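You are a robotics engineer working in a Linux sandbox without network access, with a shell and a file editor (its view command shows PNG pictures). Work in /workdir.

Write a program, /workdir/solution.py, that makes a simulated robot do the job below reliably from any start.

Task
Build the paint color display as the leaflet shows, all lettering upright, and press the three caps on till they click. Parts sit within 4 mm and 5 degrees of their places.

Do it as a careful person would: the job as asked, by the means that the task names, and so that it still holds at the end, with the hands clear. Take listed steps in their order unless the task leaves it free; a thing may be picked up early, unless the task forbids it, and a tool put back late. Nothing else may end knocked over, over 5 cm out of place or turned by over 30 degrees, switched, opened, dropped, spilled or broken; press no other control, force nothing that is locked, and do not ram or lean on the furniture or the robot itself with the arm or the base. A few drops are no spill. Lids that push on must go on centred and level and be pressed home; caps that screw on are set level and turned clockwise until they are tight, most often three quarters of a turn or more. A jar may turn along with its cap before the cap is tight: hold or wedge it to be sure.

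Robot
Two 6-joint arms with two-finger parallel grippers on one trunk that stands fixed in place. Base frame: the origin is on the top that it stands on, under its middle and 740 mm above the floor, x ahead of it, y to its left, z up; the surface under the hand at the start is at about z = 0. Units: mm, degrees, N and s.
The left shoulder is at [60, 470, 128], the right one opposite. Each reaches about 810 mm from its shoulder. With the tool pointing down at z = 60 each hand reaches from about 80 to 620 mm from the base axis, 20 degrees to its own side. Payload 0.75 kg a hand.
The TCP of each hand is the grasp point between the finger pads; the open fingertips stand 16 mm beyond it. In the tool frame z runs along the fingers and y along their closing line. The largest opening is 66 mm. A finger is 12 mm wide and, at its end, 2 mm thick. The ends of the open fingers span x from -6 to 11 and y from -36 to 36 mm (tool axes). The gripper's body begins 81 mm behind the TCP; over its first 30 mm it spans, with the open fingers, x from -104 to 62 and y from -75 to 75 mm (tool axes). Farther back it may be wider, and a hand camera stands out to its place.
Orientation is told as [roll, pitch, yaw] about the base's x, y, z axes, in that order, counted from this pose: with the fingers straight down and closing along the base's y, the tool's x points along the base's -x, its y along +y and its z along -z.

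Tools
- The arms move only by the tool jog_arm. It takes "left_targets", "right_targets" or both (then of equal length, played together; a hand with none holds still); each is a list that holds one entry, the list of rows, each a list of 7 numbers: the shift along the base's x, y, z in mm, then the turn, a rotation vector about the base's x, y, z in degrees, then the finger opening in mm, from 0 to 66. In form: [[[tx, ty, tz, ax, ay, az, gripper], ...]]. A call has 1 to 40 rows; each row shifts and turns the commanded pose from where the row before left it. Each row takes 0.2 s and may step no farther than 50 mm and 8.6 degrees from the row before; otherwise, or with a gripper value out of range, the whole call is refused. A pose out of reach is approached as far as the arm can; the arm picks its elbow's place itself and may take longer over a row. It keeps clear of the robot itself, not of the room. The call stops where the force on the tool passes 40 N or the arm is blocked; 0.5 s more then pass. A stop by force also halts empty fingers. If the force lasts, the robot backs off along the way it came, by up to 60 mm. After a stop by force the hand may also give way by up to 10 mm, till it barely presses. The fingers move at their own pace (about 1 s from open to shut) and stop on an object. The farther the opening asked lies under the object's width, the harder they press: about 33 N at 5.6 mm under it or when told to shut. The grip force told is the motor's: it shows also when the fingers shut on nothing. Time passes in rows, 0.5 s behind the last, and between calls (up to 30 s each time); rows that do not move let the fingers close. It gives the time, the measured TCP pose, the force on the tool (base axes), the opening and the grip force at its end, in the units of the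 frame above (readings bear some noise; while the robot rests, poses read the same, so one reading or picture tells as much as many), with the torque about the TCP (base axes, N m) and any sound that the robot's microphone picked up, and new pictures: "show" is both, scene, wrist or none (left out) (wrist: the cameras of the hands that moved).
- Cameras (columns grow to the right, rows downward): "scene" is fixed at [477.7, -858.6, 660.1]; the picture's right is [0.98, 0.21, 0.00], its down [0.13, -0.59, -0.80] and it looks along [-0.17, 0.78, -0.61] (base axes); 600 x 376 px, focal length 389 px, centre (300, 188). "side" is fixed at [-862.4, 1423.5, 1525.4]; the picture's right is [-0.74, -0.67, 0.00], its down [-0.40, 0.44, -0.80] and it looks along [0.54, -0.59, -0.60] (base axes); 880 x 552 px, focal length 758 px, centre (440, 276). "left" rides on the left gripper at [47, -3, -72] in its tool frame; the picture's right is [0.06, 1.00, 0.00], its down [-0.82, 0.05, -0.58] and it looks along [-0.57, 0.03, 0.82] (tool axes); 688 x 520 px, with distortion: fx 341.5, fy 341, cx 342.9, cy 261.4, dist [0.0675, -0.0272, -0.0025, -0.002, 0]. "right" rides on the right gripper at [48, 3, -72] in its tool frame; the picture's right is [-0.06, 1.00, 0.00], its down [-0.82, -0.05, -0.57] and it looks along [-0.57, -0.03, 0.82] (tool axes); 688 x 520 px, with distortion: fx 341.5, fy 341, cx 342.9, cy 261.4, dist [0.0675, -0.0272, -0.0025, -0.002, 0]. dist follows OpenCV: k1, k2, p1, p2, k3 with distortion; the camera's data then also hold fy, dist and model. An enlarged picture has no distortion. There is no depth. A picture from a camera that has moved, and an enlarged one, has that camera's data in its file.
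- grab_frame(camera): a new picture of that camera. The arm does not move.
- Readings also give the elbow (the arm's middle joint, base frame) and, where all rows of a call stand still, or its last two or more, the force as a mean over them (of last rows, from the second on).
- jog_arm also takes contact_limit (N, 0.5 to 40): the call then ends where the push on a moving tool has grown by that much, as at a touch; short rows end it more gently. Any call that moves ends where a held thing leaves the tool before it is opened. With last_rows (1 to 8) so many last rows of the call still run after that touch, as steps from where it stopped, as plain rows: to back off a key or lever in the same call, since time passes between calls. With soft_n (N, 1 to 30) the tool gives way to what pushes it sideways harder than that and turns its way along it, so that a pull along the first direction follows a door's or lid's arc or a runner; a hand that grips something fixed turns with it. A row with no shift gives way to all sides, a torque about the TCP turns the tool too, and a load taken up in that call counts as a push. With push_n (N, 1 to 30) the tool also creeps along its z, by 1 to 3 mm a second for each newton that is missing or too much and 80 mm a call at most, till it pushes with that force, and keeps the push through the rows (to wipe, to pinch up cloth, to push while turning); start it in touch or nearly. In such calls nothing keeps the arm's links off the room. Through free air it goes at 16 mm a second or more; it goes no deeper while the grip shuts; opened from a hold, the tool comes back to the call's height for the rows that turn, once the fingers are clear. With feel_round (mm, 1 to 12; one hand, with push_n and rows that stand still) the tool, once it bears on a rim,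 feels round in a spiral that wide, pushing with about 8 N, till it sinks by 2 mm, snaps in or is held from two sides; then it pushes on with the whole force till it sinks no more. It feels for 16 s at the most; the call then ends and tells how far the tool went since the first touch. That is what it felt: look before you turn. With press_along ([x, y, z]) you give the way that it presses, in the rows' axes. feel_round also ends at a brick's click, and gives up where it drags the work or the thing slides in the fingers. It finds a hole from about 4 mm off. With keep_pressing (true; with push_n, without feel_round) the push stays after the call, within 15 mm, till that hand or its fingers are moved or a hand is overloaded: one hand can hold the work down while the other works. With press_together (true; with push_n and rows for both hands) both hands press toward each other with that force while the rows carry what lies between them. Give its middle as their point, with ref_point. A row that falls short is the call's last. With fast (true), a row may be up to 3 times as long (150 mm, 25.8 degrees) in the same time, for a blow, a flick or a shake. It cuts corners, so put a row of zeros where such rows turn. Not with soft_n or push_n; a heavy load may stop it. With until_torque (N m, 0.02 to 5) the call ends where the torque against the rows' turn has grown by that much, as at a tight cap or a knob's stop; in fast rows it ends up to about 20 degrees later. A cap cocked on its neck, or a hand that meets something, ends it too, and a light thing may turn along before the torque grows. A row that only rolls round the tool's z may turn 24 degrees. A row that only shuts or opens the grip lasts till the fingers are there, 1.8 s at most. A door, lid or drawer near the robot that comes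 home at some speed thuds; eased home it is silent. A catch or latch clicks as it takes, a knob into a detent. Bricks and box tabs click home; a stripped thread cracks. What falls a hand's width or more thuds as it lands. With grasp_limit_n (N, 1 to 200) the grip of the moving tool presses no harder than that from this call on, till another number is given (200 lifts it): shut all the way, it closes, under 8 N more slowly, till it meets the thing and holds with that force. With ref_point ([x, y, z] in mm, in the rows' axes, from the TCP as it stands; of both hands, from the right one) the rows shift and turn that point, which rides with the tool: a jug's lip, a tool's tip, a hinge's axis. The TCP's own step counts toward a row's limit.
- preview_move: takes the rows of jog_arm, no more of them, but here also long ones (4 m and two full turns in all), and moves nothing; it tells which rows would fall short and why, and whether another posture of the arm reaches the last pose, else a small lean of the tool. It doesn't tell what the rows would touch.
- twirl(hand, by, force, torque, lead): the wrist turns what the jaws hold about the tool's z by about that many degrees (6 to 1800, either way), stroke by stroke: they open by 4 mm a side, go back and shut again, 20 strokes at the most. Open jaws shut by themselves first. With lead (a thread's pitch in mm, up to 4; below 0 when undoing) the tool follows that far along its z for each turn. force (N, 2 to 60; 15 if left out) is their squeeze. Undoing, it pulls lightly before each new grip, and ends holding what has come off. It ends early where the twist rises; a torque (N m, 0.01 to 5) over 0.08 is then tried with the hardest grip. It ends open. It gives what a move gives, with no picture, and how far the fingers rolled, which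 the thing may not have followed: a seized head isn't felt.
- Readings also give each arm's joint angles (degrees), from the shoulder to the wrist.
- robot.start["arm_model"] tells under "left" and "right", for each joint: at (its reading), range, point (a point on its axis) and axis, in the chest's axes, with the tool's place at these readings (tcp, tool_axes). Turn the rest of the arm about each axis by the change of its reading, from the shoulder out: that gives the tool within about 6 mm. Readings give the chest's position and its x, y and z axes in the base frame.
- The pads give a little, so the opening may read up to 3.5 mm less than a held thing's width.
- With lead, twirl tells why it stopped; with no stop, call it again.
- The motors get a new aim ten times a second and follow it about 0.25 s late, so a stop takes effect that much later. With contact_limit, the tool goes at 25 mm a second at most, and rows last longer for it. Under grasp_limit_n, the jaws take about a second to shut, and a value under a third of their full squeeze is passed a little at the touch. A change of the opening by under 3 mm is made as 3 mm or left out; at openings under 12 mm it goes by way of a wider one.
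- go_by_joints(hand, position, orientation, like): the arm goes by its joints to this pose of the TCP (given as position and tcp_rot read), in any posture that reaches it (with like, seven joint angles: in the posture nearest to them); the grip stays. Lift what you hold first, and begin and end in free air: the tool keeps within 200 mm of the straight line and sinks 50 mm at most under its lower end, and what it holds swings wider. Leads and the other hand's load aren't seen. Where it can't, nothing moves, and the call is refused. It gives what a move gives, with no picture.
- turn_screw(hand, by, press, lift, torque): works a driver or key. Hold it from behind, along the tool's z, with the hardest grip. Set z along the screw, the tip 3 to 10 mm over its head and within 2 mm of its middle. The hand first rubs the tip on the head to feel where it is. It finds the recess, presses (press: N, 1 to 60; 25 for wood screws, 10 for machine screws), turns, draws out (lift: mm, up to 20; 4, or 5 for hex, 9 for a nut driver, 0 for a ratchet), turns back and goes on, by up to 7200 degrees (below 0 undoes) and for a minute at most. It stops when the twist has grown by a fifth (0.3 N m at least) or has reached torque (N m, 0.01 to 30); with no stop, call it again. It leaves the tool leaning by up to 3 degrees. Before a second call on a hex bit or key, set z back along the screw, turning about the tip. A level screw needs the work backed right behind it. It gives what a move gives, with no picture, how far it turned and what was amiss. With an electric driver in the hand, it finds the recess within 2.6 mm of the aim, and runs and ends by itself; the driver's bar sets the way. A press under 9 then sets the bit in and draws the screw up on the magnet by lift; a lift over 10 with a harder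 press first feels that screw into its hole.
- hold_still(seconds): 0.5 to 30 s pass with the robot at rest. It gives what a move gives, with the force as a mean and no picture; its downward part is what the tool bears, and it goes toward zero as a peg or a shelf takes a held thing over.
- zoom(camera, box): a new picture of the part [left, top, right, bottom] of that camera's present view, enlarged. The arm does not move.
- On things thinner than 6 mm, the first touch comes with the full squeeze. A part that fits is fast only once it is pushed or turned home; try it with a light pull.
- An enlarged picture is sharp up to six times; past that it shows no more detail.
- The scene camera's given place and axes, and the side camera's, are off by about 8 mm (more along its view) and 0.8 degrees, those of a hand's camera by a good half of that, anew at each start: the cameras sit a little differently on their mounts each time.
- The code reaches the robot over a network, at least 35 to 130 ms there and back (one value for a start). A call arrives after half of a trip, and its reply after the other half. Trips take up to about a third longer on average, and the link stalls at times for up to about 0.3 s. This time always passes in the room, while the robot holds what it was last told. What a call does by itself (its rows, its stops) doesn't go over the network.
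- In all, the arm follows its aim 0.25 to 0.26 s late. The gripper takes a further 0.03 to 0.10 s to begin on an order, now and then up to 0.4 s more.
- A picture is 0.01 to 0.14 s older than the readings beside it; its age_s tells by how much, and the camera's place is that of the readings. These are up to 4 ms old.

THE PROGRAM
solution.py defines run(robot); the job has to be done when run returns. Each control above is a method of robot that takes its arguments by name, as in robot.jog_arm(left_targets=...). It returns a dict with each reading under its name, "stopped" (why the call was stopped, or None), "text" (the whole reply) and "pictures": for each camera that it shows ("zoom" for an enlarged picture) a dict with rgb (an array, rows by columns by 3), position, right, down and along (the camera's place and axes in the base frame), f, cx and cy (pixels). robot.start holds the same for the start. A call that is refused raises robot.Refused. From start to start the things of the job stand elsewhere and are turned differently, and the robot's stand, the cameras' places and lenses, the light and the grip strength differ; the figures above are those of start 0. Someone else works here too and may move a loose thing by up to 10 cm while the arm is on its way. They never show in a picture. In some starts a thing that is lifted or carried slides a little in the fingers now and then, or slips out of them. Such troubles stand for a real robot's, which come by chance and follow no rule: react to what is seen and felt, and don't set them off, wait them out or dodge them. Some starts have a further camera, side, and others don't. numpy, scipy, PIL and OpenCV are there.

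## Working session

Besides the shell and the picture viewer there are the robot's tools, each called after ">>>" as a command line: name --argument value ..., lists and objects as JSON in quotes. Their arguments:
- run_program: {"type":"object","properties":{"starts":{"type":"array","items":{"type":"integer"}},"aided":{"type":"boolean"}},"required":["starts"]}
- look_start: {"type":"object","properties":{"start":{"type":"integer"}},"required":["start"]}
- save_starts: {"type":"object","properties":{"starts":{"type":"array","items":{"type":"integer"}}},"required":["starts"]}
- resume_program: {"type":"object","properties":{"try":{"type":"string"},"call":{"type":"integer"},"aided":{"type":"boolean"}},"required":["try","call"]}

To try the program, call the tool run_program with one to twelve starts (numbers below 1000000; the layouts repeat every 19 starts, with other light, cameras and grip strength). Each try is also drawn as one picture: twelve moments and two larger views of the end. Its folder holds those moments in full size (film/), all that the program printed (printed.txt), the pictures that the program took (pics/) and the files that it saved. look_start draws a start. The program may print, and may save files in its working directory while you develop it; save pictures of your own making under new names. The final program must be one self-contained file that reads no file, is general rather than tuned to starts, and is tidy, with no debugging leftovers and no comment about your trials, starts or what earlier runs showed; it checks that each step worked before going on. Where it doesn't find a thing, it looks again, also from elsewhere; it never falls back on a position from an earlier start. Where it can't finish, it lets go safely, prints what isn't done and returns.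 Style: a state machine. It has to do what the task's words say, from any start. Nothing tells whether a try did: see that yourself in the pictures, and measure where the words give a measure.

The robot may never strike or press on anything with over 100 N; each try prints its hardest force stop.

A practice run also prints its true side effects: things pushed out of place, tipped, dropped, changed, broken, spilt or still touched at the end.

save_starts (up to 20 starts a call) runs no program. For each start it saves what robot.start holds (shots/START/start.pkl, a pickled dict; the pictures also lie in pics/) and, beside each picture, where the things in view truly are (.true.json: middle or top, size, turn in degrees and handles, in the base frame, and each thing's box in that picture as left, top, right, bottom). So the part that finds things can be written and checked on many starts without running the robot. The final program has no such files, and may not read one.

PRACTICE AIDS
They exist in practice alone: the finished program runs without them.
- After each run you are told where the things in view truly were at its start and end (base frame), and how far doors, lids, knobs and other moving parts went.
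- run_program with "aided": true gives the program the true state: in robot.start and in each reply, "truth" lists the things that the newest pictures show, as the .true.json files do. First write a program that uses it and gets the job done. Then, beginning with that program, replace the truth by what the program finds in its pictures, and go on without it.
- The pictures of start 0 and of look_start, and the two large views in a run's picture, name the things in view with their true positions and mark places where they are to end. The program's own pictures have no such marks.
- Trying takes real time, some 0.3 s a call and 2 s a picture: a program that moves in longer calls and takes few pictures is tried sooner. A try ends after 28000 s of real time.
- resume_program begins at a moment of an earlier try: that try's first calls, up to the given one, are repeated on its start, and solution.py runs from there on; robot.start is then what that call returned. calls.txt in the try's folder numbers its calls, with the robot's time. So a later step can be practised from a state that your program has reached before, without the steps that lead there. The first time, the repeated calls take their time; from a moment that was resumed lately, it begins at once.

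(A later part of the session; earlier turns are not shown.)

```bash
cd /workdir; cat src/70_space* src/75_planning*
```

```text
# ---------------------------------------------------------------------------- free space

HAZE = Boxes.of((0, 720, -640, 640, 0, 185), (560, 720, -640, 640, 0, 280))


class Space:
    """What one arm must keep clear of, with the thing that it holds.

    Until the table has been surveyed, the gripper stays above all that may stand on it.
    """

    def __init__(self, belief, hand, without=(), other_arm=True, more=()):
        self.belief, self.hand = belief, hand
        held = [thing for thing in belief.things if thing.parent == hand]
        self.load = Boxes.join(thing.shape.boxes.at(thing.local) for thing in held if thing not in without)
        self.solids = Boxes.join([belief.thing_boxes([*held, *without]), MAST, ARM_FEET, ROOM, *more]
                                 + ([belief.arm_boxes(OTHER[hand]).grown(4)] if other_arm else []))
        self.haze = Boxes.of() if belief.surveyed else HAZE

    def clearance(self, q, opening, finger_bonus=0.0):
        upper, fore, tool = self.belief.true_links(self.hand, q)[:3]
        upper, palm = UPPER_BOX.at(upper), Boxes.join([PALM, self.load]).at(tool)
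        fingers = finger_boxes(opening).at(tool)
        return min(Boxes.join([upper, FORE_BOX.at(fore), palm]).gap(self.solids),
                   fingers.gap(self.solids) + finger_bonus,
                   Boxes.join([palm, fingers]).gap(Boxes.join([upper, self.haze])))

    def cost(self, T, opening):
        """How awkward a pose of the tool is to work in; infinite if it is barred."""
        q = self.belief.joints_for(self.hand, T)
        if strain(q) == np.inf:
            return np.inf
        clearance = self.clearance(q, opening, finger_bonus=5.0)
        return np.inf if clearance < 4.5 else strain(q) + 1.5 * (max(13 - clearance, 0) / 8) ** 2

    def _free(self, a, b, opening, margins, grace):
        """Whether the straight way in the joints is clear; the margin grows away from its ends."""
        length = abs(b - a) @ [550, 550, 450, 220, 250, 120] + 1e-6
        way = 0.0
        while way < length:
            margin = min(margins[0], margins[1] + 0.1 * max(way - grace, 0),
                         margins[2] + 0.1 * max(length - way - grace, 0))
            spare = self.clearance(a + (b - a) * way / length, opening) - margin
            if spare < 0:
                return False
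            way += max(spare + 0.7 * margin, 6.0)
        return True

    def route(self, goal, opening, thorough=True):
        """Corners of a clear way to the goal's joint readings: A* over ever more sampled poses."""
        belief, hand, rng = self.belief, self.hand, np.random.default_rng(0)
        start = belief.joints[hand]
        nodes = [start, goal]
        for q, back, up in itertools.product((start, goal), (0, 35, 70), (0, 30, 70, 150)):
            nodes.append(belief.joints_for(hand, shift(Z * up) @ belief.tool(hand, q) @ shift(Z * -back)))
        nodes += [q - np.eye(6)[1] * lift * DEG for q in (start, goal) for lift in (8, 20)]
        for extra, widest, grace in ((12, 16, 25), (60, 15, 90), (160, 9, 200))[:2 + thorough]:
            for share in rng.uniform(-0.1, 1.1, extra):
                nodes.append(start + share * (goal - start) + rng.normal([0, -20, 0, 0, 0, 0], 22) * DEG)
            for q in (start, goal) * (extra // 6):
                nodes.append(belief.joints_for(hand, shift(rng.normal([0, 0, 25], 35)) @ belief.tool(hand, q)))
            nodes = nodes[:2] + [q for q in nodes[2:] if joint_room(q) > 0 and self.clearance(q, opening) > 10]
            margins = [self.clearance(q, opening) - 1.5 for q in nodes]
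            queue, closed = [(0.0, 0.0, [0])], set()
            while queue:
                _, cost, path = heapq.heappop(queue)
                last = path[-1]
                if last in closed or last and not self._free(nodes[path[-2]], nodes[last], opening,
                                                             (widest, margins[path[-2]], margins[last]), grace):
                    continue
                if last == 1:
                    return [nodes[k] for k in path[1:]]
                closed.add(last)
                for k in set(range(len(nodes))) - closed:
                    way = cost + 0.15 + np.linalg.norm(nodes[k] - nodes[last])
                    heapq.heappush(queue, (way + np.linalg.norm(nodes[k] - goal), way, path + [k]))
        raise Setback(f"no clear way for the {hand} arm")
# ---------------------------------------------------------------------------- grips, seats and plans

PAD, FINGERTIP = shift([2.5, 0, 8]), shift([2.5, 0, 16])
SPARE, BACK = 14.0, 70.0    # the opening beyond a part's width, and the length of the approach

Grip = collections.namedtuple("Grip", "tool width cost")    # the tool's pose in the part's frame
Hold = collections.namedtuple("Hold", "cost hand grip skew spare", defaults=[np.eye(4), SPARE])
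Plan = collections.namedtuple("Plan", "cost thing first way place second")

# Where room is short, the hand comes askew, off centre or less wide open; the grip puts that right.
SQUEEZES = ([(PAD @ turn(axis * angle * DEG) @ inv(PAD), SPARE) for axis in (X, Z) for angle in (-12, 12)]
            + [(shift(Y * 4), SPARE), (shift(Y * -4), SPARE), (np.eye(4), 7.0)])


@functools.lru_cache(None)
def grips(kind):
    """The ways to hold a kind of part."""
    def family(faces, width, lengthwise, heights, pitches, cost=0.0):
        return [Grip(face @ flip @ shift([x, 0, z]) @ turn(Y * pitch * DEG) @ pose(DOWN) @ inv(PAD), width,
                     cost + (pitch / 60) ** 2 + 0.5 * (x / 40) ** 2 + 0.1 * k)
                for face in faces for flip in (np.eye(4), HALF_TURN) for x in lengthwise
                for k, z in enumerate(heights) for pitch in pitches]

    upright, flat = [np.eye(4)], [FLAT, inv(FLAT)]
    families = {
        "post": lambda: (family(upright, 22, [0], [POST_TOP - 18, POST_TOP - 45], range(-90, 91, 15))
                         + family([turn(Z * 90 * DEG)], 24, [0], [POST_TOP - 18, POST_TOP - 45],
                                  range(-90, 91, 15), 0.3)),
        "slat": lambda: (family(upright, 10, [-30, -20, -10, 0, 10, 20, 30], [3, 7], range(-60, 61, 12))
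                         + family(flat, 32, [-30, -15, 0, 15, 30], [5, 7], range(-30, 31, 15), 1.0)),
        "sign": lambda: (family(upright, 8, [-40, -20, 0, 20, 40], [6], range(-45, 46, 15))
                         + family(upright, 8, [50, 55], [7, 10], range(55, 76, 5), -1.0)
                         + family(upright, 8, [-50, -55], [7, 10], range(-75, -54, 5), -1.0)
                         + family(flat, 32, [-40, -20, 0, 20, 40], [5.5, 7], range(-30, 31, 15), 1.0)),
        "rail": lambda: family(upright, 28, [-60, -40, -20, 0, 20, 40, 60], [4, 6.5], range(-45, 46, 15)),
        "cap": lambda: family([turn(Z * yaw * DEG) for yaw in range(0, 180, 20)], 23, [0], [0, 2], range(-45, 46, 15))}
    return [grip for grip in families[kind]() if PALM.at(grip.tool).gap(SHAPES[kind].boxes) > 5]


class Seat:
    """A part's place in the plinth's frame.

    `entry` is the height above it at which the part meets its guides, `clear` the height at
    which it is free of all that stands round it, and `tips` are its points that have to go in.
    """

    def __init__(self, name, kind, place, entry, tips, posts=(), clear=None):
        self.name, self.kind, self.place, self.entry, self.posts = name, kind, shift(place), entry, posts
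        self.tips, self.clear = np.array(tips, float), entry if clear is None else clear
        self.play = 4.0 if kind == "sign" else 8.0    # how far the fingers open to let go
        self.hover = np.array([0, -12.0 * (kind == "sign"), self.clear + 15])    # where the part is measured
        self.thing = None

    def turns(self):
        return [turn(Z * yaw * DEG) for yaw in range(0, 360, 30 if self.kind == "cap" else 180)]

    def pose(self, belief, plinth):
        """The place on the table, shifted and turned to suit the tops of the posts that guide it."""
        T = self.place
        if self.posts:
            tops = np.array([apply(belief.relative(seat.thing, plinth)[0], Z * POST_TOP) for seat in self.posts])
            span = tops[-1] - tops[0]
            T = pose(rot(Z * np.arctan2(span[1], span[0])), [*tops.mean(0)[:2], T[2, 3]])
        return belief.where(plinth) @ T


def leaflet_steps():
    """The seats in the leaflet's order.  Seen from the sign's side, the left bay is at -x."""
    top = PLINTH_TOP + POST_BODY
    posts = [Seat("post", "post", (k * POST_PITCH, POST_ROW, PLINTH_TOP - POST_FOOT), TENON,
                  [(-9, 0, -88), (9, 0, -88)]) for k in (-1, 0, 1)]
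    rows = (("red", "black"), ("orange", "blue"), ("yellow", "green"), ("white", "pink"))
    slats = [Seat(colour, "slat", ((bay - 0.5) * POST_PITCH, POST_ROW, PLINTH_TOP + 16 + 32 * row),
                  POST_BODY - 32 * row, [(-44, 0, -16), (44, 0, -16)], posts[bay:bay + 2], POST_BODY + PIN - 32 * row)
             for row, colours in enumerate(rows) for bay, colour in enumerate(colours)]
    rail = Seat("rail", "rail", (0, POST_ROW, top + 6), PIN, [(-100, 0, -6), (100, 0, -6)], posts)
    caps = [Seat("cap", "cap", (post.place[0, 3], POST_ROW, top + 23.5), PIN - 12, [(0, 0, -11.5)], [post])
            for post in posts]
    sign = Seat("sign", "sign", (0, SLOT_ROW, PLINTH_TOP - SLOT_DEPTH + 16), SLOT_DEPTH, [(-60, 0, -16), (60, 0, -16)])
    return posts + slats + [rail] + caps + [sign]


class Planner:
    """Chooses hand and grip for a part, and a way from hand to hand where one grip will not do."""

    def __init__(self, belief, plinth, thing, more=(), without=(), failed=()):
        self.belief, self.plinth, self.thing, self.failed = belief, plinth, thing, failed
        self.spaces = {hand: Space(belief, hand, [thing, *without], other_arm=False, more=more) for hand in HANDS}

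    @staticmethod
    def _alike(hold, other):
        far, turned = apart(hold.grip.tool, other.grip.tool)
        return hold.hand == other.hand and far < 15 and turned < 20 * DEG

    def _sorted(self, holds):
        """The possible holds, best first; those like one that has failed count as worse."""
        holds = [hold._replace(cost=hold.cost + sum(self._alike(hold, other) for other in self.failed))
                 for hold in holds if hold.cost < np.inf]
        return sorted(holds, key=lambda hold: hold.cost)

    def _standing(self, hold, T):
        """The cost of picking up or setting down the part at the pose T."""
        space, tool, opening = self.spaces[hold.hand], T @ hold.grip.tool @ hold.skew, hold.grip.width + hold.spare
        cost = space.cost(tool, opening) if tool[2, 2] < 0.1 else np.inf
        for other in (tool @ shift(Z * -BACK / 2), tool @ shift(Z * -BACK), shift(Z * 40) @ tool):
            cost = cost if cost == np.inf else max(cost, space.cost(other, opening))
        return 0.6 * cost

    def picks(self):
        """The holds with which the part can be taken, best first; its present one if it is held."""
        thing = self.thing
        if thing.parent in HANDS:
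            return [Hold(0.0, thing.parent, Grip(inv(thing.local), self.belief.opening[thing.parent] + 1.5, 0.0))]
        T = self.belief.where(thing)

        def rated(holds):
            return self._sorted(hold._replace(cost=hold.cost + self._standing(hold, T)) for hold in holds)

        plain = [Hold(0.3 * grip.cost, hand, grip) for hand in HANDS for grip in grips(thing.kind)]
        holds = rated(plain)
        if (not holds or holds[0].cost > 1.8) and thing.parent is None:
            holds += rated(Hold(hold.cost + 1.0, hold.hand, hold.grip, *squeeze) for hold in plain for squeeze in SQUEEZES)
        return sorted(holds, key=lambda hold: hold.cost)

    def placing(self, seat, hand, grip):
        """The cost of seating the part with a hold, its best turn there, and the height to let go at."""
        best, space, T = (np.inf, None, None), self.spaces[hand], seat.pose(self.belief, self.plinth)
        for spin in seat.turns():
            tool = T @ spin @ grip.tool
            cost = max(strain(inverse(hand, shift(Z * height) @ tool)) for height in (seat.entry, seat.clear + 15))
            heights = np.linspace(seat.entry - 20, 0, int(seat.entry // 8)) if seat.kind == "slat" else [0.0]
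            for height in heights if cost < best[0] else []:
                here = space.cost(shift(Z * height) @ tool, grip.width + seat.play - 2)
                if here == np.inf:
                    break
                total = cost + 0.5 * here + height / 50 + 0.7 * grip.cost
                best = min(best, (total, spin, height), key=lambda entry: entry[0])
        return best

    def _placings(self, seat):
        return self._sorted(Hold(self.placing(seat, hand, grip)[0], hand, grip)
                            for hand in HANDS for grip in grips(seat.kind))

    def pressing(self, spot, depth):
        """The best hand and pose for pressing a spot down with the shut fingertips."""
        best = (np.inf, None, None)
        for hand, yaw, pitch in itertools.product(HANDS, range(0, 360, 15), (0, 15, 30, 45)):
            tool = pose(rot(Z * yaw * DEG) @ rot(Y * pitch * DEG) @ DOWN, spot) @ inv(FINGERTIP)
            cost = max(self.spaces[hand].cost(shift(Z * height) @ tool, 0.0) for height in (25, 0, -depth))
            best = min(best, (cost + pitch / 40, hand, tool), key=lambda entry: entry[0])
        if best[0] == np.inf:
            raise Setback(f"no way to press on the {self.thing.name}")
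        return best[1:]

    def _spots(self, grip):
        """Poses at which the part, as a grip holds it, could rest on the table with room round it."""
        rng, solids, spots = np.random.default_rng(0), self.spaces["left"].solids, []
        solids = Boxes(*(field[solids.centre[:, 2] > 0] for field in (solids.centre, solids.axes, solids.half)))
        shape = self.thing.shape
        rest = (shift(Z * shape.size[2] / 2) if abs(grip.tool[2, 1]) < 0.7 else
                shift(Z * shape.size[1] / 2) @ (FLAT if grip.tool[1, 2] < 0 else inv(FLAT)))
        for x, y, yaw in rng.uniform([70, -380, 0], [540, 380, 2 * np.pi], (900, 3)):
            T = pose(rot(Z * yaw), [x, y, 0]) @ rest
            if shape.boxes.at(T).gap(solids) > 22:
                spots.append(T)
        return spots

    @staticmethod
    def _airy_places():
        rng = np.random.default_rng(0)
        return [pose(rot(Z * rng.uniform(0, 2 * np.pi)) @ rot(rng.normal(0, [0.7, 0.5, 0])),
                     rng.uniform([150, -130, 150], [450, 130, 330])) for _ in range(500)]

    def _ranked(self, firsts, seconds, places, suits):
        """Pairs of holds with a place, in the order of their costs as far as the postures tell them."""
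        tables = [np.array([[hold.cost + 0.6 * strain(inverse(hold.hand, T @ hold.grip.tool)) for T in places]
                            for hold in holds]).reshape(len(holds), len(places)) for holds in (firsts, seconds)]
        barred = np.array([[0 if suits(a, b) else np.inf for b in seconds] for a in firsts])
        costs = tables[0][:, None] + tables[1][None] + barred.reshape(len(firsts), len(seconds), 1)
        for index in np.argsort(costs, None)[:20000]:
            i, j, k = np.unravel_index(index, costs.shape)
            if costs[i, j, k] < np.inf:
                yield costs[i, j, k], i, j, k

    def _best(self, way, firsts, seconds, places, suits, cost_of):
        best, looked = Plan(np.inf, self.thing, None, way, None, None), 0
        for bound, i, j, k in self._ranked(firsts, seconds, places, suits):
            looked += best.cost < np.inf
            if bound > best.cost or looked > 300:
                break
            cost = firsts[i].cost + seconds[j].cost + cost_of(i, j, k)
            if cost < best.cost:
                best = Plan(cost, self.thing, firsts[i], way, places[k], seconds[j])
        return best

    def by_table(self, firsts, seconds):
        """The best way to set the part down so that it can be taken with one of the second holds."""
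        spots = self._spots(firsts[0].grip)
        down = functools.lru_cache(None)(lambda i, k: self._standing(Hold(*firsts[i][:3]), spots[k]))
        up = functools.lru_cache(None)(lambda j, k: self._standing(seconds[j], spots[k]))
        return self._best("table", firsts, seconds, spots, lambda a, b: True, lambda i, j, k: down(i, k) + up(j, k))

    @staticmethod
    def _share(first, second):
        """Whether two hands can hold a part at once."""
        return first.hand != second.hand and all(
            gripper_boxes(first.grip.width + SPARE).at(first.grip.tool @ shift(Z * -a)).gap(
                gripper_boxes(second.grip.width + SPARE).at(second.grip.tool @ shift(Z * -b))) > 7
            for a, b in ((0, 0), (0, 30), (30, 0)))

    def by_air(self, firsts, seconds):
        """The best way to pass the part from hand to hand."""
        places = self._airy_places()

        @functools.lru_cache(None)
        def held(second, index, k):
            hand, grip = (seconds if second else firsts)[index][1:3]
            tool = places[k] @ grip.tool
            costs = [self.spaces[hand].cost(tool @ shift(Z * -back), OPEN) for back in (0, BACK)]
            return 0.6 * max(costs), self.belief.joints_for(hand, tool)

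        def cost_of(i, j, k):
            (first, qa), (second, qb) = held(False, i, k), held(True, j, k)
            if first + second == np.inf:
                return np.inf
            arms = [self.belief.arm_boxes(hold.hand, q, hold.grip.width) for hold, q in ((firsts[i], qa), (seconds[j], qb))]
            return first + second if arms[0].gap(arms[1]) > 7 else np.inf

        return self._best("air", firsts, seconds, places, self._share, cost_of)

    def _varied(self, holds, count):
        """The best holds of each hand, leaving out near twins."""
        chosen = []
        for hold in holds:
            same = [other for other in chosen if other.hand == hold.hand]
            if len(same) < count and not any(self._alike(hold, other) for other in same):
                chosen.append(hold)
        return chosen

    def aside(self, picks):
        """The best plan that puts the part down where it is in nobody's way."""
        if not picks:
            return Plan(np.inf, self.thing, None, "table", None, None)
        return self.by_table(self._varied(picks, 12), [Hold(0.0, hand, grip) for hand in HANDS
                                                       for grip in grips(self.thing.kind) if grip.cost in (0.0, 1.0)])

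    def plan(self, seat):
        """The best plan that brings the part to its seat."""
        picks = self.picks()
        best = Plan(np.inf, self.thing, None, "seat", None, None)
        for hold in picks:
            if hold.cost < best.cost:
                cost = hold.cost + self.placing(seat, hold.hand, hold.grip)[0]
                best = min(best, best._replace(cost=cost, first=hold), key=lambda plan: plan.cost)
        if best.cost > 3.0 and picks:
            firsts, seconds = self._varied(picks, 24), self._varied(self._placings(seat), 12)
            detours = [(self.by_air, 2.5)] + ([] if seat.kind == "post" else [(self.by_table, 1.5)])
            for search, extra in detours:
                plan = search(firsts, seconds)
                best = min(best, plan._replace(cost=plan.cost + extra), key=lambda plan: plan.cost)
        return best
```

```bash
cd /workdir; cat src/20_kin* src/40_belief* src/57_eyes*
```

```text
# ---------------------------------------------------------------------------- the arms' build
# Joints: yaw, shoulder, elbow, forearm roll, wrist pitch, tool roll.

SHOULDER = {hand: np.array([60.0, 470.0 * SIDE[hand], 128.1]) for hand in HANDS}
UPPER_ARM, BEND, FOREARM, HAND = 305.9, 11.216 * DEG, 299.83, 199.8
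JOINT_LOW = np.array([-120, -85, 22, -165, 14, -170]) * DEG
JOINT_HIGH = np.array([120, 66, 165, 165, 120, 170]) * DEG
DOWN = np.diag([-1.0, 1.0, -1.0])

PALM = Boxes.of((-19, 24, -75, 75, -106, -81), (24, 32, -75, 75, -106, -98), (24, 63, -9, 9, -96, -72),
                (-104, 24, -26, 26, -150, -106), (-45, -19, -24, 24, -106, -90), (-35, 35, -38, 38, -215, -140))
FINGER = ((-3, 9, 0, 4, 8, 16), (-6, 12, 0, 7, 0, 8), (-9, 14, 0, 10, -10, 0), (-12, 17, 0.5, 13, -20, -10),
          (-20, 25, 1, 22, -40, -20), (-26, 30, 2, 27, -58, -40), (-21, 26, 2, 27.5, -81, -58))
UPPER_BOX = Boxes.of((-30, 30, -45, 45, 90, UPPER_ARM + 30))
FORE_BOX = Boxes.of((-30, 30, -42, 42, -30, FOREARM + 10))
MAST = Boxes.of((-50, 50, -50, 50, 0, 250), (-120, 30, -50, 50, 250, 700))
ARM_FEET = Boxes.join(Boxes.of((-98, 98, -40, 40, 0, 15), (-62, 62, -26, 26, 15, 95)).at(
    pose(rot(Z * k * 45 * DEG), SHOULDER[hand] * [1, 1, 0])) for hand in HANDS for k in range(4))

ROOM = Boxes.of((-200, 900, -1200, 1200, -50, 0), (725, 900, -1200, 1200, 0, 900),
                (-100, 725, 670, 1200, 0, 120), (-100, 725, -1200, -690, 0, 120))


def links(hand, q):
    """The poses of upper arm, forearm and tool, and each joint's axis with a point on it."""
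    base = rot(Z * q[0])
    upper = pose(base @ rot(Y * (q[1] + BEND)), SHOULDER[hand])
    fore = pose(base @ rot(Y * (q[1] + q[2])), apply(upper, Z * UPPER_ARM))
    wrist = apply(fore, Z * FOREARM)
    rolled = fore[:3, :3] @ rot(Z * q[3])
    R = rolled @ rot(Y * q[4]) @ rot(Z * q[5])
    axes = np.array([Z, base[:, 1], base[:, 1], fore[:3, 2], rolled[:, 1], R[:, 2]])
    points = np.array([SHOULDER[hand], SHOULDER[hand], fore[:3, 3], wrist, wrist, wrist])
    return upper, fore, pose(R, wrist + HAND * R[:, 2]), axes, points


def forward(hand, q):
    return links(hand, q)[2]


def inverse(hand, T):
    """The joint angles for a pose of the tool, with the elbow up; None beyond the arm's length."""
    wrist = T[:3, 3] - HAND * T[:3, 2] - SHOULDER[hand]
    cosine = (wrist @ wrist - UPPER_ARM ** 2 - FOREARM ** 2) / (2 * UPPER_ARM * FOREARM)
    if abs(cosine) > 1:
        return None
    fold = np.arccos(cosine)
    yaw = np.arctan2(wrist[1], wrist[0])
    lean = (np.arctan2(np.hypot(*wrist[:2]), wrist[2])
            - np.arctan2(FOREARM * np.sin(fold), UPPER_ARM + FOREARM * cosine))
    M = (rot(Z * yaw) @ rot(Y * (lean + fold))).T @ T[:3, :3]
    return np.array([yaw, lean - BEND, fold + BEND, np.arctan2(M[1, 2], M[0, 2]),
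                     np.arccos(np.clip(M[2, 2], -1, 1)), np.arctan2(M[2, 1], -M[2, 0])])


def joint_room(q):
    """How far the joints are from the ends of the ranges in use; negative beyond them."""
    return -1.0 if q is None else min((q - JOINT_LOW).min(), (JOINT_HIGH - q).min())


def strain(q):
    """How awkward a posture is, with the elbow counting most; infinite beyond the ranges in use."""
    if joint_room(q) < 0:
        return np.inf
    lack = np.maximum(1 - np.minimum(q - JOINT_LOW, JOINT_HIGH - q) / ([15, 10, 38, 15, 15, 15] * np.array(DEG)), 0)
    return lack ** 2 @ [1, 1, 3, 1, 1, 1]


@functools.lru_cache(256)
def finger_boxes(opening):
    g = opening / 2
    return Boxes.of(*[(x0, x1, s * (g + y0), s * (g + y1), z0, z1)
                      for s in (1, -1) for x0, x1, y0, y1, z0, z1 in FINGER])


@functools.lru_cache(256)
def gripper_boxes(opening):
    return Boxes.join([finger_boxes(opening), PALM])


def read_tool(reading, hand):
    roll, pitch, yaw = np.radians(reading[hand + "_tcp_rot"])
    return pose(rot(Z * yaw) @ rot(Y * pitch) @ rot(X * roll) @ DOWN, reading[hand + "_position"])


def read_joints(reading, hand):
    """The joint angles that agree best with their rounded readings and with the tool's."""
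    q = np.radians(reading[hand + "_joint angles"])[[0, 1, 3, 4, 5, 6]]
    q[[0, 3, 5]] *= -SIDE[hand]
    _, _, tool, axes, points = links(hand, q)
    T, scale = read_tool(reading, hand), 0.6 * DEG
    J = np.c_[np.cross(axes, tool[:3, 3] - points) * scale, axes].T
    miss = np.r_[(T[:3, 3] - tool[:3, 3]) * scale, unrot(T[:3, :3] @ tool[:3, :3].T)]
    return q + np.linalg.solve(J.T @ J + np.eye(6), J.T @ miss)


def read_camera(picture):
    U, _, V = np.linalg.svd(np.array([picture["right"], picture["down"], picture["along"]]).T)
    return pose(U @ V, picture["position"])
# ---------------------------------------------------------------------------- belief

class Frame:
    """A pose relative to a parent frame, with its six places in the filter's state."""

    def __init__(self, name, parent, local, index, kind=None):
        self.name, self.parent, self.local, self.index, self.kind = name, parent, local, index, kind
        self.shape = SHAPES.get(kind)
        self.known, self.width = False, 0.0    # the width is the fingers' opening while they hold it


class Belief:
    """A Kalman filter over the errors of arms and cameras and the poses of the things.

    A parent is None (the table), a hand's name (its tool) or another frame.  Each joint is off
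    by a fixed offset, a sag under its load, and a drift that fades as the arm moves on.
    """

    OFFSET = np.array([1.2, 1.2, 1.2, 3.5, 3.0, 3.0]) * DEG
    SAG = np.array([0.0, 0.3, 0.3, 0.4, 0.4, 0.0]) * DEG
    DRIFT = np.array([0.08, 0.08, 0.1, 0.2, 0.2, 0.2]) * DEG

    def __init__(self, start):
        self.P, self.surveyed = np.zeros((0, 0)), False
        self.things, self.base, self.camera, self.mount, self.fingers = [], {}, {}, {}, {}
        self.error, self.error_index, self.joints, self.opening = {}, {}, {}, {}
        for hand in HANDS:
            tool = read_tool(start, hand)
            self.joints[hand], self.opening[hand] = read_joints(start, hand), start[hand + "_gripper_width"]
            self.error[hand] = np.zeros((3, 6))
            self.error_index[hand] = self._extend(np.diag(np.r_[self.OFFSET, self.SAG, self.DRIFT] ** 2))
            self.base[hand] = self._frame(hand, None, shift(SHOULDER[hand]), spread(1.5, 0.15))
            self.mount[hand] = inv(tool) @ read_camera(start["pictures"][hand])
            self.camera[hand] = self._frame(hand, hand, self.mount[hand], spread([3.5, 3.5, 7], 0.4))
            self.fingers[hand] = self._frame(hand, hand, np.eye(4), spread(0.3, 0.15), "fingers")
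        for name, picture in start["pictures"].items():
            if name in ("scene", "side"):
                self.camera[name] = self._frame(name, None, read_camera(picture), spread([8, 8, 16], 0.8))

    def _extend(self, covariance):
        index = slice(len(self.P), len(self.P) + len(covariance))
        self.P = np.pad(self.P, (0, len(covariance)))
        self.P[index, index] = covariance
        return index

    def _frame(self, name, parent, local, covariance, kind=None):
        return Frame(name, parent, local, self._extend(covariance), kind)

    def add(self, name, kind):
        self.things.append(self._frame(name, None, np.eye(4), spread(1.0, 1.0), kind))
        return self.things[-1]

    def take_joints(self, hand, q):
        """Takes new joint readings; the drift of each joint fades with the way gone."""
        way = abs(q - self.joints[hand])
        keep = np.exp(-(way + 0.3 * way.max()) / 0.6 - 0.002)
        index = np.arange(len(self.P))[self.error_index[hand]][12:]
        self.error[hand][2] *= keep
        self.P[index] *= keep[:, None]
        self.P[:, index] *= keep
        self.P[index, index] += (1 - keep ** 2) * self.DRIFT ** 2
        self.joints[hand] = q

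    @staticmethod
    def _loads(hand, q):
        _, _, tool, axes, points = links(hand, q)
        levers = np.cross(apply(tool, Z * -100) - points, -Z)
        return (levers * axes).sum(1) / [1, 400, 300, 100, 100, 1]

    def joint_error(self, hand, q):
        offset, sag, drift = self.error[hand]
        return offset + sag * self._loads(hand, q) + drift

    def true_links(self, hand, q=None):
        """As links(), with the errors known so far."""
        q = self.joints[hand] if q is None else q
        B = self.base[hand].local @ shift(-SHOULDER[hand])
        upper, fore, tool, axes, points = links(hand, q + self.joint_error(hand, q))
        return B @ upper, B @ fore, B @ tool, axes @ B[:3, :3].T, apply(B, points)

    def tool(self, hand, q=None):
        return self.true_links(hand, q)[2]

    def joints_for(self, hand, T):
        """The joint readings at which the tool truly has the pose T, or None."""
        q = inverse(hand, shift(SHOULDER[hand]) @ inv(self.base[hand].local) @ T)
        return None if q is None else q - self.joint_error(hand, q - self.error[hand][0])

    def where(self, frame):
        if frame is None:
            return np.eye(4)
        return self.tool(frame) if frame in HANDS else self.where(frame.parent) @ frame.local

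    def _jacobian(self, frame):
        """How the state moves a frame, as a twist in the table's axes."""
        if frame is None:
            return np.zeros((6, len(self.P)))
        if frame in HANDS:
            axes, points = self.true_links(frame)[3:]
            columns = np.c_[np.cross(points, axes), axes].T
            J = self._jacobian(self.base[frame])
            J[:, self.error_index[frame]] = np.c_[columns, columns * self._loads(frame, self.joints[frame]), columns]
            return J
        J = self._jacobian(frame.parent)
        J[:, frame.index] = adjoint(self.where(frame))
        return J

    def relative(self, frame, origin):
        """A frame's pose seen from another, and how the state moves it along its own axes."""
        T = self.where(frame)
        return inv(self.where(origin)) @ T, adjoint(inv(T)) @ (self._jacobian(frame) - self._jacobian(origin))

    def doubt(self, frame, origin):
        J = self.relative(frame, origin)[1]
        return J @ self.P @ J.T

    def put(self, thing, parent, local, covariance):
        """Forgets what was known of a thing and gives it a new pose."""
        self.P[thing.index] = self.P[:, thing.index] = 0
        self.P[thing.index, thing.index] = covariance
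        thing.parent, thing.local, thing.known = parent, local, True

    def turn_round(self, thing, T):
        """Turns a thing by T into another pose in which it looks much the same."""
        A = adjoint(inv(T))
        self.P[thing.index] = A @ self.P[thing.index]
        self.P[:, thing.index] = self.P[:, thing.index] @ A.T
        thing.local = thing.local @ T

    def lose(self, thing):
        """Forgets where a thing is; its last pose stays as a hint for the search."""
        thing.parent, thing.local, thing.known = None, self.where(thing), False

    def loosen(self, thing, covariance):
        self.P[thing.index, thing.index] += covariance

    def correct(self, frame, origin, seen, information):
        """Takes in a fit: `seen` is the best relative pose given the prior and a picture."""
        for _ in range(3):
            T, J = self.relative(frame, origin)
            PJ = self.P @ J.T
            self._step(PJ @ np.linalg.solve(J @ PJ, untwist(inv(T) @ seen)))
        self.P -= PJ @ np.linalg.solve(information @ J @ PJ + np.eye(6), information) @ PJ.T
        self.P = (self.P + self.P.T) / 2

    def constrain(self, frame, origin, T, covariance):
        """Takes in that a relative pose is T, to within a covariance."""
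        expected, prior = self.relative(frame, origin)[0], self.doubt(frame, origin)
        x = prior @ np.linalg.solve(prior + covariance, untwist(inv(expected) @ T))
        self.correct(frame, origin, expected @ twist(x), np.linalg.inv(covariance))

    def _step(self, dx):
        for hand in HANDS:
            self.error[hand] += dx[self.error_index[hand]].reshape(3, 6)
        for frame in [*self.base.values(), *self.camera.values(), *self.fingers.values(), *self.things]:
            frame.local = frame.local @ twist(dx[frame.index])

    def arm_boxes(self, hand, q=None, opening=None):
        upper, fore, tool = self.true_links(hand, q)[:3]
        gripper = gripper_boxes(self.opening[hand] if opening is None else opening)
        return Boxes.join([UPPER_BOX.at(upper), FORE_BOX.at(fore), gripper.at(tool)])

    def thing_boxes(self, without=()):
        return Boxes.join(thing.shape.boxes.at(self.where(thing))
                          for thing in self.things if thing.known and thing not in without)

    def screens(self, camera, thing):
        """All that may hide a thing from a camera."""
        if thing.kind == "fingers":
            return Boxes.of()
        arms = [finger_boxes(self.opening[hand]).at(self.tool(hand)) if hand == camera
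                else self.arm_boxes(hand) for hand in HANDS]
        return Boxes.join([self.thing_boxes([thing]), MAST, ARM_FEET, *arms])
# ---------------------------------------------------------------------------- keeping track of the things

class Eyes:
    """Takes pictures and feeds what they show to the belief."""

    def __init__(self, robot, belief):
        self.robot, self.belief = robot, belief
        self.frames = {camera: View(camera, robot.start["pictures"][camera]) for camera in belief.camera}
        self.tables = {camera: [] for camera in belief.camera}
        self.fronts = {thing: 0.0 for thing in belief.things if thing.kind in ("plinth", "holder")}
        self.unread = set()    # lying parts whose upper edge is not known yet
        self.trust = collections.defaultdict(float)    # a thing's best fit, less its later absences
        for view in self.frames.values():
            self._note_table(view)

    def _note_table(self, view):
        tint = table_tint(self.belief, view)
        if tint is not None:
            self.tables[view.camera].append(tint)

    def _scan(self, view):
        tints = self.tables[view.camera] or sum(self.tables.values(), [])
        return Scan(self.belief, view, np.median(tints, 0))

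    def wide(self, camera, calibrating=False):
        view = View(camera, self.robot.grab_frame(camera=camera)["pictures"][camera])
        if calibrating:
            self._note_table(view)
        scan = self._scan(view)
        if camera in HANDS and self.belief.opening[camera] > OPEN - 0.5:
            self.track(scan, self.belief.fingers[camera])
        return scan

    def close(self, camera, points, margin):
        """An enlarged view of some points with `margin` mm round them; None if they are out of view."""
        frame = self.frames[camera]
        points = apply(inv(self.belief.where(self.belief.camera[camera])), points)
        pixels = frame.pixels(points)
        if points[:, 2].min() < 30 or not frame.read(frame.valid, pixels).any():
            return None
        pixels = np.clip(pixels, 0, frame.size)
        extent = np.ptp(pixels, axis=0) + 2 * margin * frame.f / points[:, 2].min()
        size = frame.size * np.clip((extent / frame.size).max(), 1 / 6, 1)
        corner = np.clip((pixels.min(0) + pixels.max(0) - size) / 2, 0, frame.size - size)
        box = [int(value) for value in (*corner, *(corner + size))]
        return self._scan(View(camera, self.robot.zoom(camera=camera, box=box)["pictures"]["zoom"]))

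    @staticmethod
    def _started(scan, thing, seen, slack=0.0):
        """A fit that starts from a pose which the colours suggest, and has to agree with them."""
        fit = Fit(scan, thing, slack)
        fit.run(inv(scan.eye) @ seen)
        fit.filled, fit.shown = scan.fill(thing, scan.eye @ fit.pose)
        if fit.filled < 0.72 or fit.shown < 0.5 or fit.surprise > 5:
            fit.support = 0.0
        return fit

    def _from_colours(self, scan, thing, slack=0.0):
        return [self._started(scan, thing, self._nearest_twin(thing, seen), slack)
                for _, seen, _ in scan.candidates(thing)]

    def _nearest_twin(self, thing, T):
        """Of the poses in which a thing looks as in T, the one nearest to its believed pose."""
        believed = self.belief.where(thing)
        if thing.kind == "cap":
            return pose(believed[:3, :3], T[:3, 3])
        return min((T @ turn(axis * np.pi) for axis in (0 * X, X, Y, Z)), key=lambda twin: apart(twin, believed)[1])

    def track(self, scan, thing, slack=None):
        """Refines the pose of a known thing; says whether it was seen, or None if out of sight.

        With slack, a poor fit gives way to a clearly better one that far off.
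        """
        fit = Fit(scan, thing)
        vagueness = fit.vagueness()
        if vagueness is None:
            return None
        fit.run()
        if vagueness > 8 and thing.kind != "fingers" and thing.parent is None:
            fit = max(self._from_colours(scan, thing) + [self._started(scan, thing, scan.eye @ fit.pose)],
                      key=lambda fit: fit.merit)
        if fit.surprise > 5:
            fit.support = 0.0
        if slack is not None and fit.support < 0.75:
            loose = Fit(scan, thing, slack)
            loose.run()
            rivals = [self._started(scan, thing, scan.eye @ loose.pose, slack)]
            rivals += self._from_colours(scan, thing, slack) if thing.parent is None else []
            rival = max(rivals, key=lambda fit: fit.merit)
            if rival.support > max(fit.support + 0.13, 0.58) and (
                    rival.filled > scan.fill(thing, scan.eye @ fit.pose)[0] - 0.02):
                fit = rival
        if fit.support < (0.72 if thing.kind == "fingers" else 0.48):
            return False
        fit.accept()
        self.trust[thing] = max(self.trust[thing], fit.support)
        return True

    def review(self, scan, thing):
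        """Tracks a thing that may have been shoved on the table or have slid in the fingers."""
        if thing.parent in HANDS:
            return self.track(scan, thing, in_own_axes(spread([6, 0.3, 6], [0.5, 10, 0.5]), thing.local))
        if thing.parent is None:
            shoved = spread([45, 45, 0.3], [0.1, 0.1, 25]) + RESTING.get(thing.kind, LEVEL) * np.diag([0, 0, 1, 1, 1, 0])
            return self.track(scan, thing, in_own_axes(shoved, thing.local))
        return self.track(scan, thing)

    def find_among(self, scan, thing, places):
        """Finds a part near one of some poses in its parent's frame; the first is the likeliest."""
        belief, best = self.belief, (0.45, None, thing.local)
        for place in places:
            filled, shown = scan.fill(thing, belief.where(thing.parent) @ place)
            if filled > 0.7 and shown > 0.3:
                thing.local = place
                fit = Fit(scan, thing, spread([0.3, 0.3, 2.0], [0.5, 1.5, 0.5]))
                worth = fit.run() + 0.06 * (place is places[0])
                say('among', round(place[2, 3] - places[0][2, 3]), np.round([filled, shown, fit.support], 2))
                if worth > best[0] and fit.surprise < 5 and fit.posterior[2, 2] < 0.8:
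                    best = (worth, fit, place)
        _, fit, thing.local = best
        if fit:
            fit.accept()
        return bool(fit)

    def settle(self, thing):
        """Takes in that a small part with nothing else under it rests flat on the table."""
        T = thing.local
        axis = abs(T[2, :3]).argmax()
        rested = pose(rot(np.cross(T[:3, axis] * np.sign(T[2, axis]), Z)) @ T[:3, :3],
                      [*T[:2, 3], thing.shape.size[axis] / 2])
        if thing.shape.boxes.at(rested).gap(self.belief.thing_boxes([thing])) > 1 and apart(T, rested)[1] < 9 * DEG:
            self.belief.constrain(thing, None, rested, in_own_axes(LEVEL, rested))

    def _best_find(self, scan, thing, near=None):
        """The best fit of a thing anywhere in a view or near a point, and its pose at rest."""
        best = (0.0, None, None)
        leaflet = self.belief.thing_boxes([other for other in self.belief.things if other.kind != "leaflet"])
        candidates = scan.candidates(thing)
        if thing.kind in ("plinth", "holder", "post"):
            candidates += [(overlap, about_face(seen), about_face(rested)) for overlap, seen, rested in candidates]
        for overlap, seen, rested in candidates:
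            if near is not None and np.linalg.norm(rested[:3, 3] - near[0]) > near[1]:
                continue
            self._rest(thing, rested)
            fit = self._started(scan, thing, seen)
            small = thing.kind in SOLITARY
            if small and thing.shape.boxes.at(scan.eye @ fit.pose).gap(leaflet) < 0:
                continue
            if fit.support > (0.42 if small else 0.6) and fit.shown > (0.75 if small else 0.6):
                best = max(best, (fit.support + overlap, fit, thing.local), key=lambda entry: entry[0])
        thing.known = False
        return best[1:]

    def _rest(self, thing, T):
        self.belief.put(thing, None, T, in_own_axes(RESTING.get(thing.kind, LEVEL), T))

    def discover(self, scan, thing):
        """Searches a wide view for a thing that is unknown or in doubt.

        A small one has to stand an enlarged look as well.
        """
        belief = self.belief
        before = thing.local, thing.known, belief.P.copy()
        fit, rested = self._best_find(scan, thing)
        if fit and thing.kind in SOLITARY:
            closer = self.close(scan.view.camera, apply(scan.eye @ fit.pose, thing.shape.skin[0]), 25)
            fit, rested = self._best_find(closer, thing, (rested[:3, 3], 40)) if closer else (None, None)
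        if not fit or before[1] and fit.support < self.trust[thing] + 0.08:
            thing.local, thing.known, belief.P = before
            return False
        self._rest(thing, rested)
        fit.accept()
        self.trust[thing] = fit.support
        self.unread.discard(thing)
        if thing.kind in LETTERED and rested[2, 2] < 0.5:
            self.unread.add(thing)
        for content in belief.things:
            content.known |= content.parent is thing
        return True

    def _check_front(self, scan, fixture):
        """Turns a fixture round if its slots and contents fit better that way, over all views."""
        parts, hits = [thing for thing in self.belief.things if fixture in (thing, thing.parent)], []
        for _ in range(2):
            fits = [Fit(scan, part) for part in parts]
            hits.append(sum((fit.run() - 0.35) * fit.count for fit in fits))
            self.belief.turn_round(fixture, HALF_TURN)
        self.fronts[fixture] += hits[0] - hits[1]
        if self.fronts[fixture] < 0:
            self.fronts[fixture] *= -1
            self.belief.turn_round(fixture, HALF_TURN)

    def read_upright(self, scan, thing):
        """Puts right which edge of a lettered part is the upper one, if the lettering shows."""
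        verdict = scan.lettering(thing)
        if verdict:
            self.unread.discard(thing)
        if verdict < 0:
            self.belief.turn_round(thing, turn(Y * np.pi))

    def study(self, camera, calibrating=False):
        """Tracks the known things in a wide view and searches it for the others.

        Gives the scan and the things that should have shown in it but did not.
        """
        scan, things = self.wide(camera, calibrating), self.belief.things
        for fixture, evidence in self.fronts.items():
            if fixture.known and evidence < 150:
                self._check_front(scan, fixture)
        waiting = [thing for thing in things if thing.known and thing.parent not in HANDS]
        waiting = [thing for thing in waiting if thing.kind == "rail" or self.track(scan, thing) is False]
        unseen = [thing for thing in waiting if self.review(scan, thing) is False]
        for thing in unseen:
            self.trust[thing] -= 0.05
        for thing in things:
            doubted = thing in unseen and thing.kind in SOLITARY and self.trust[thing] < 0.55
            if thing.parent is None and (doubted or not thing.known) and self.discover(scan, thing) and doubted:
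                unseen.remove(thing)
        return scan, unseen
```

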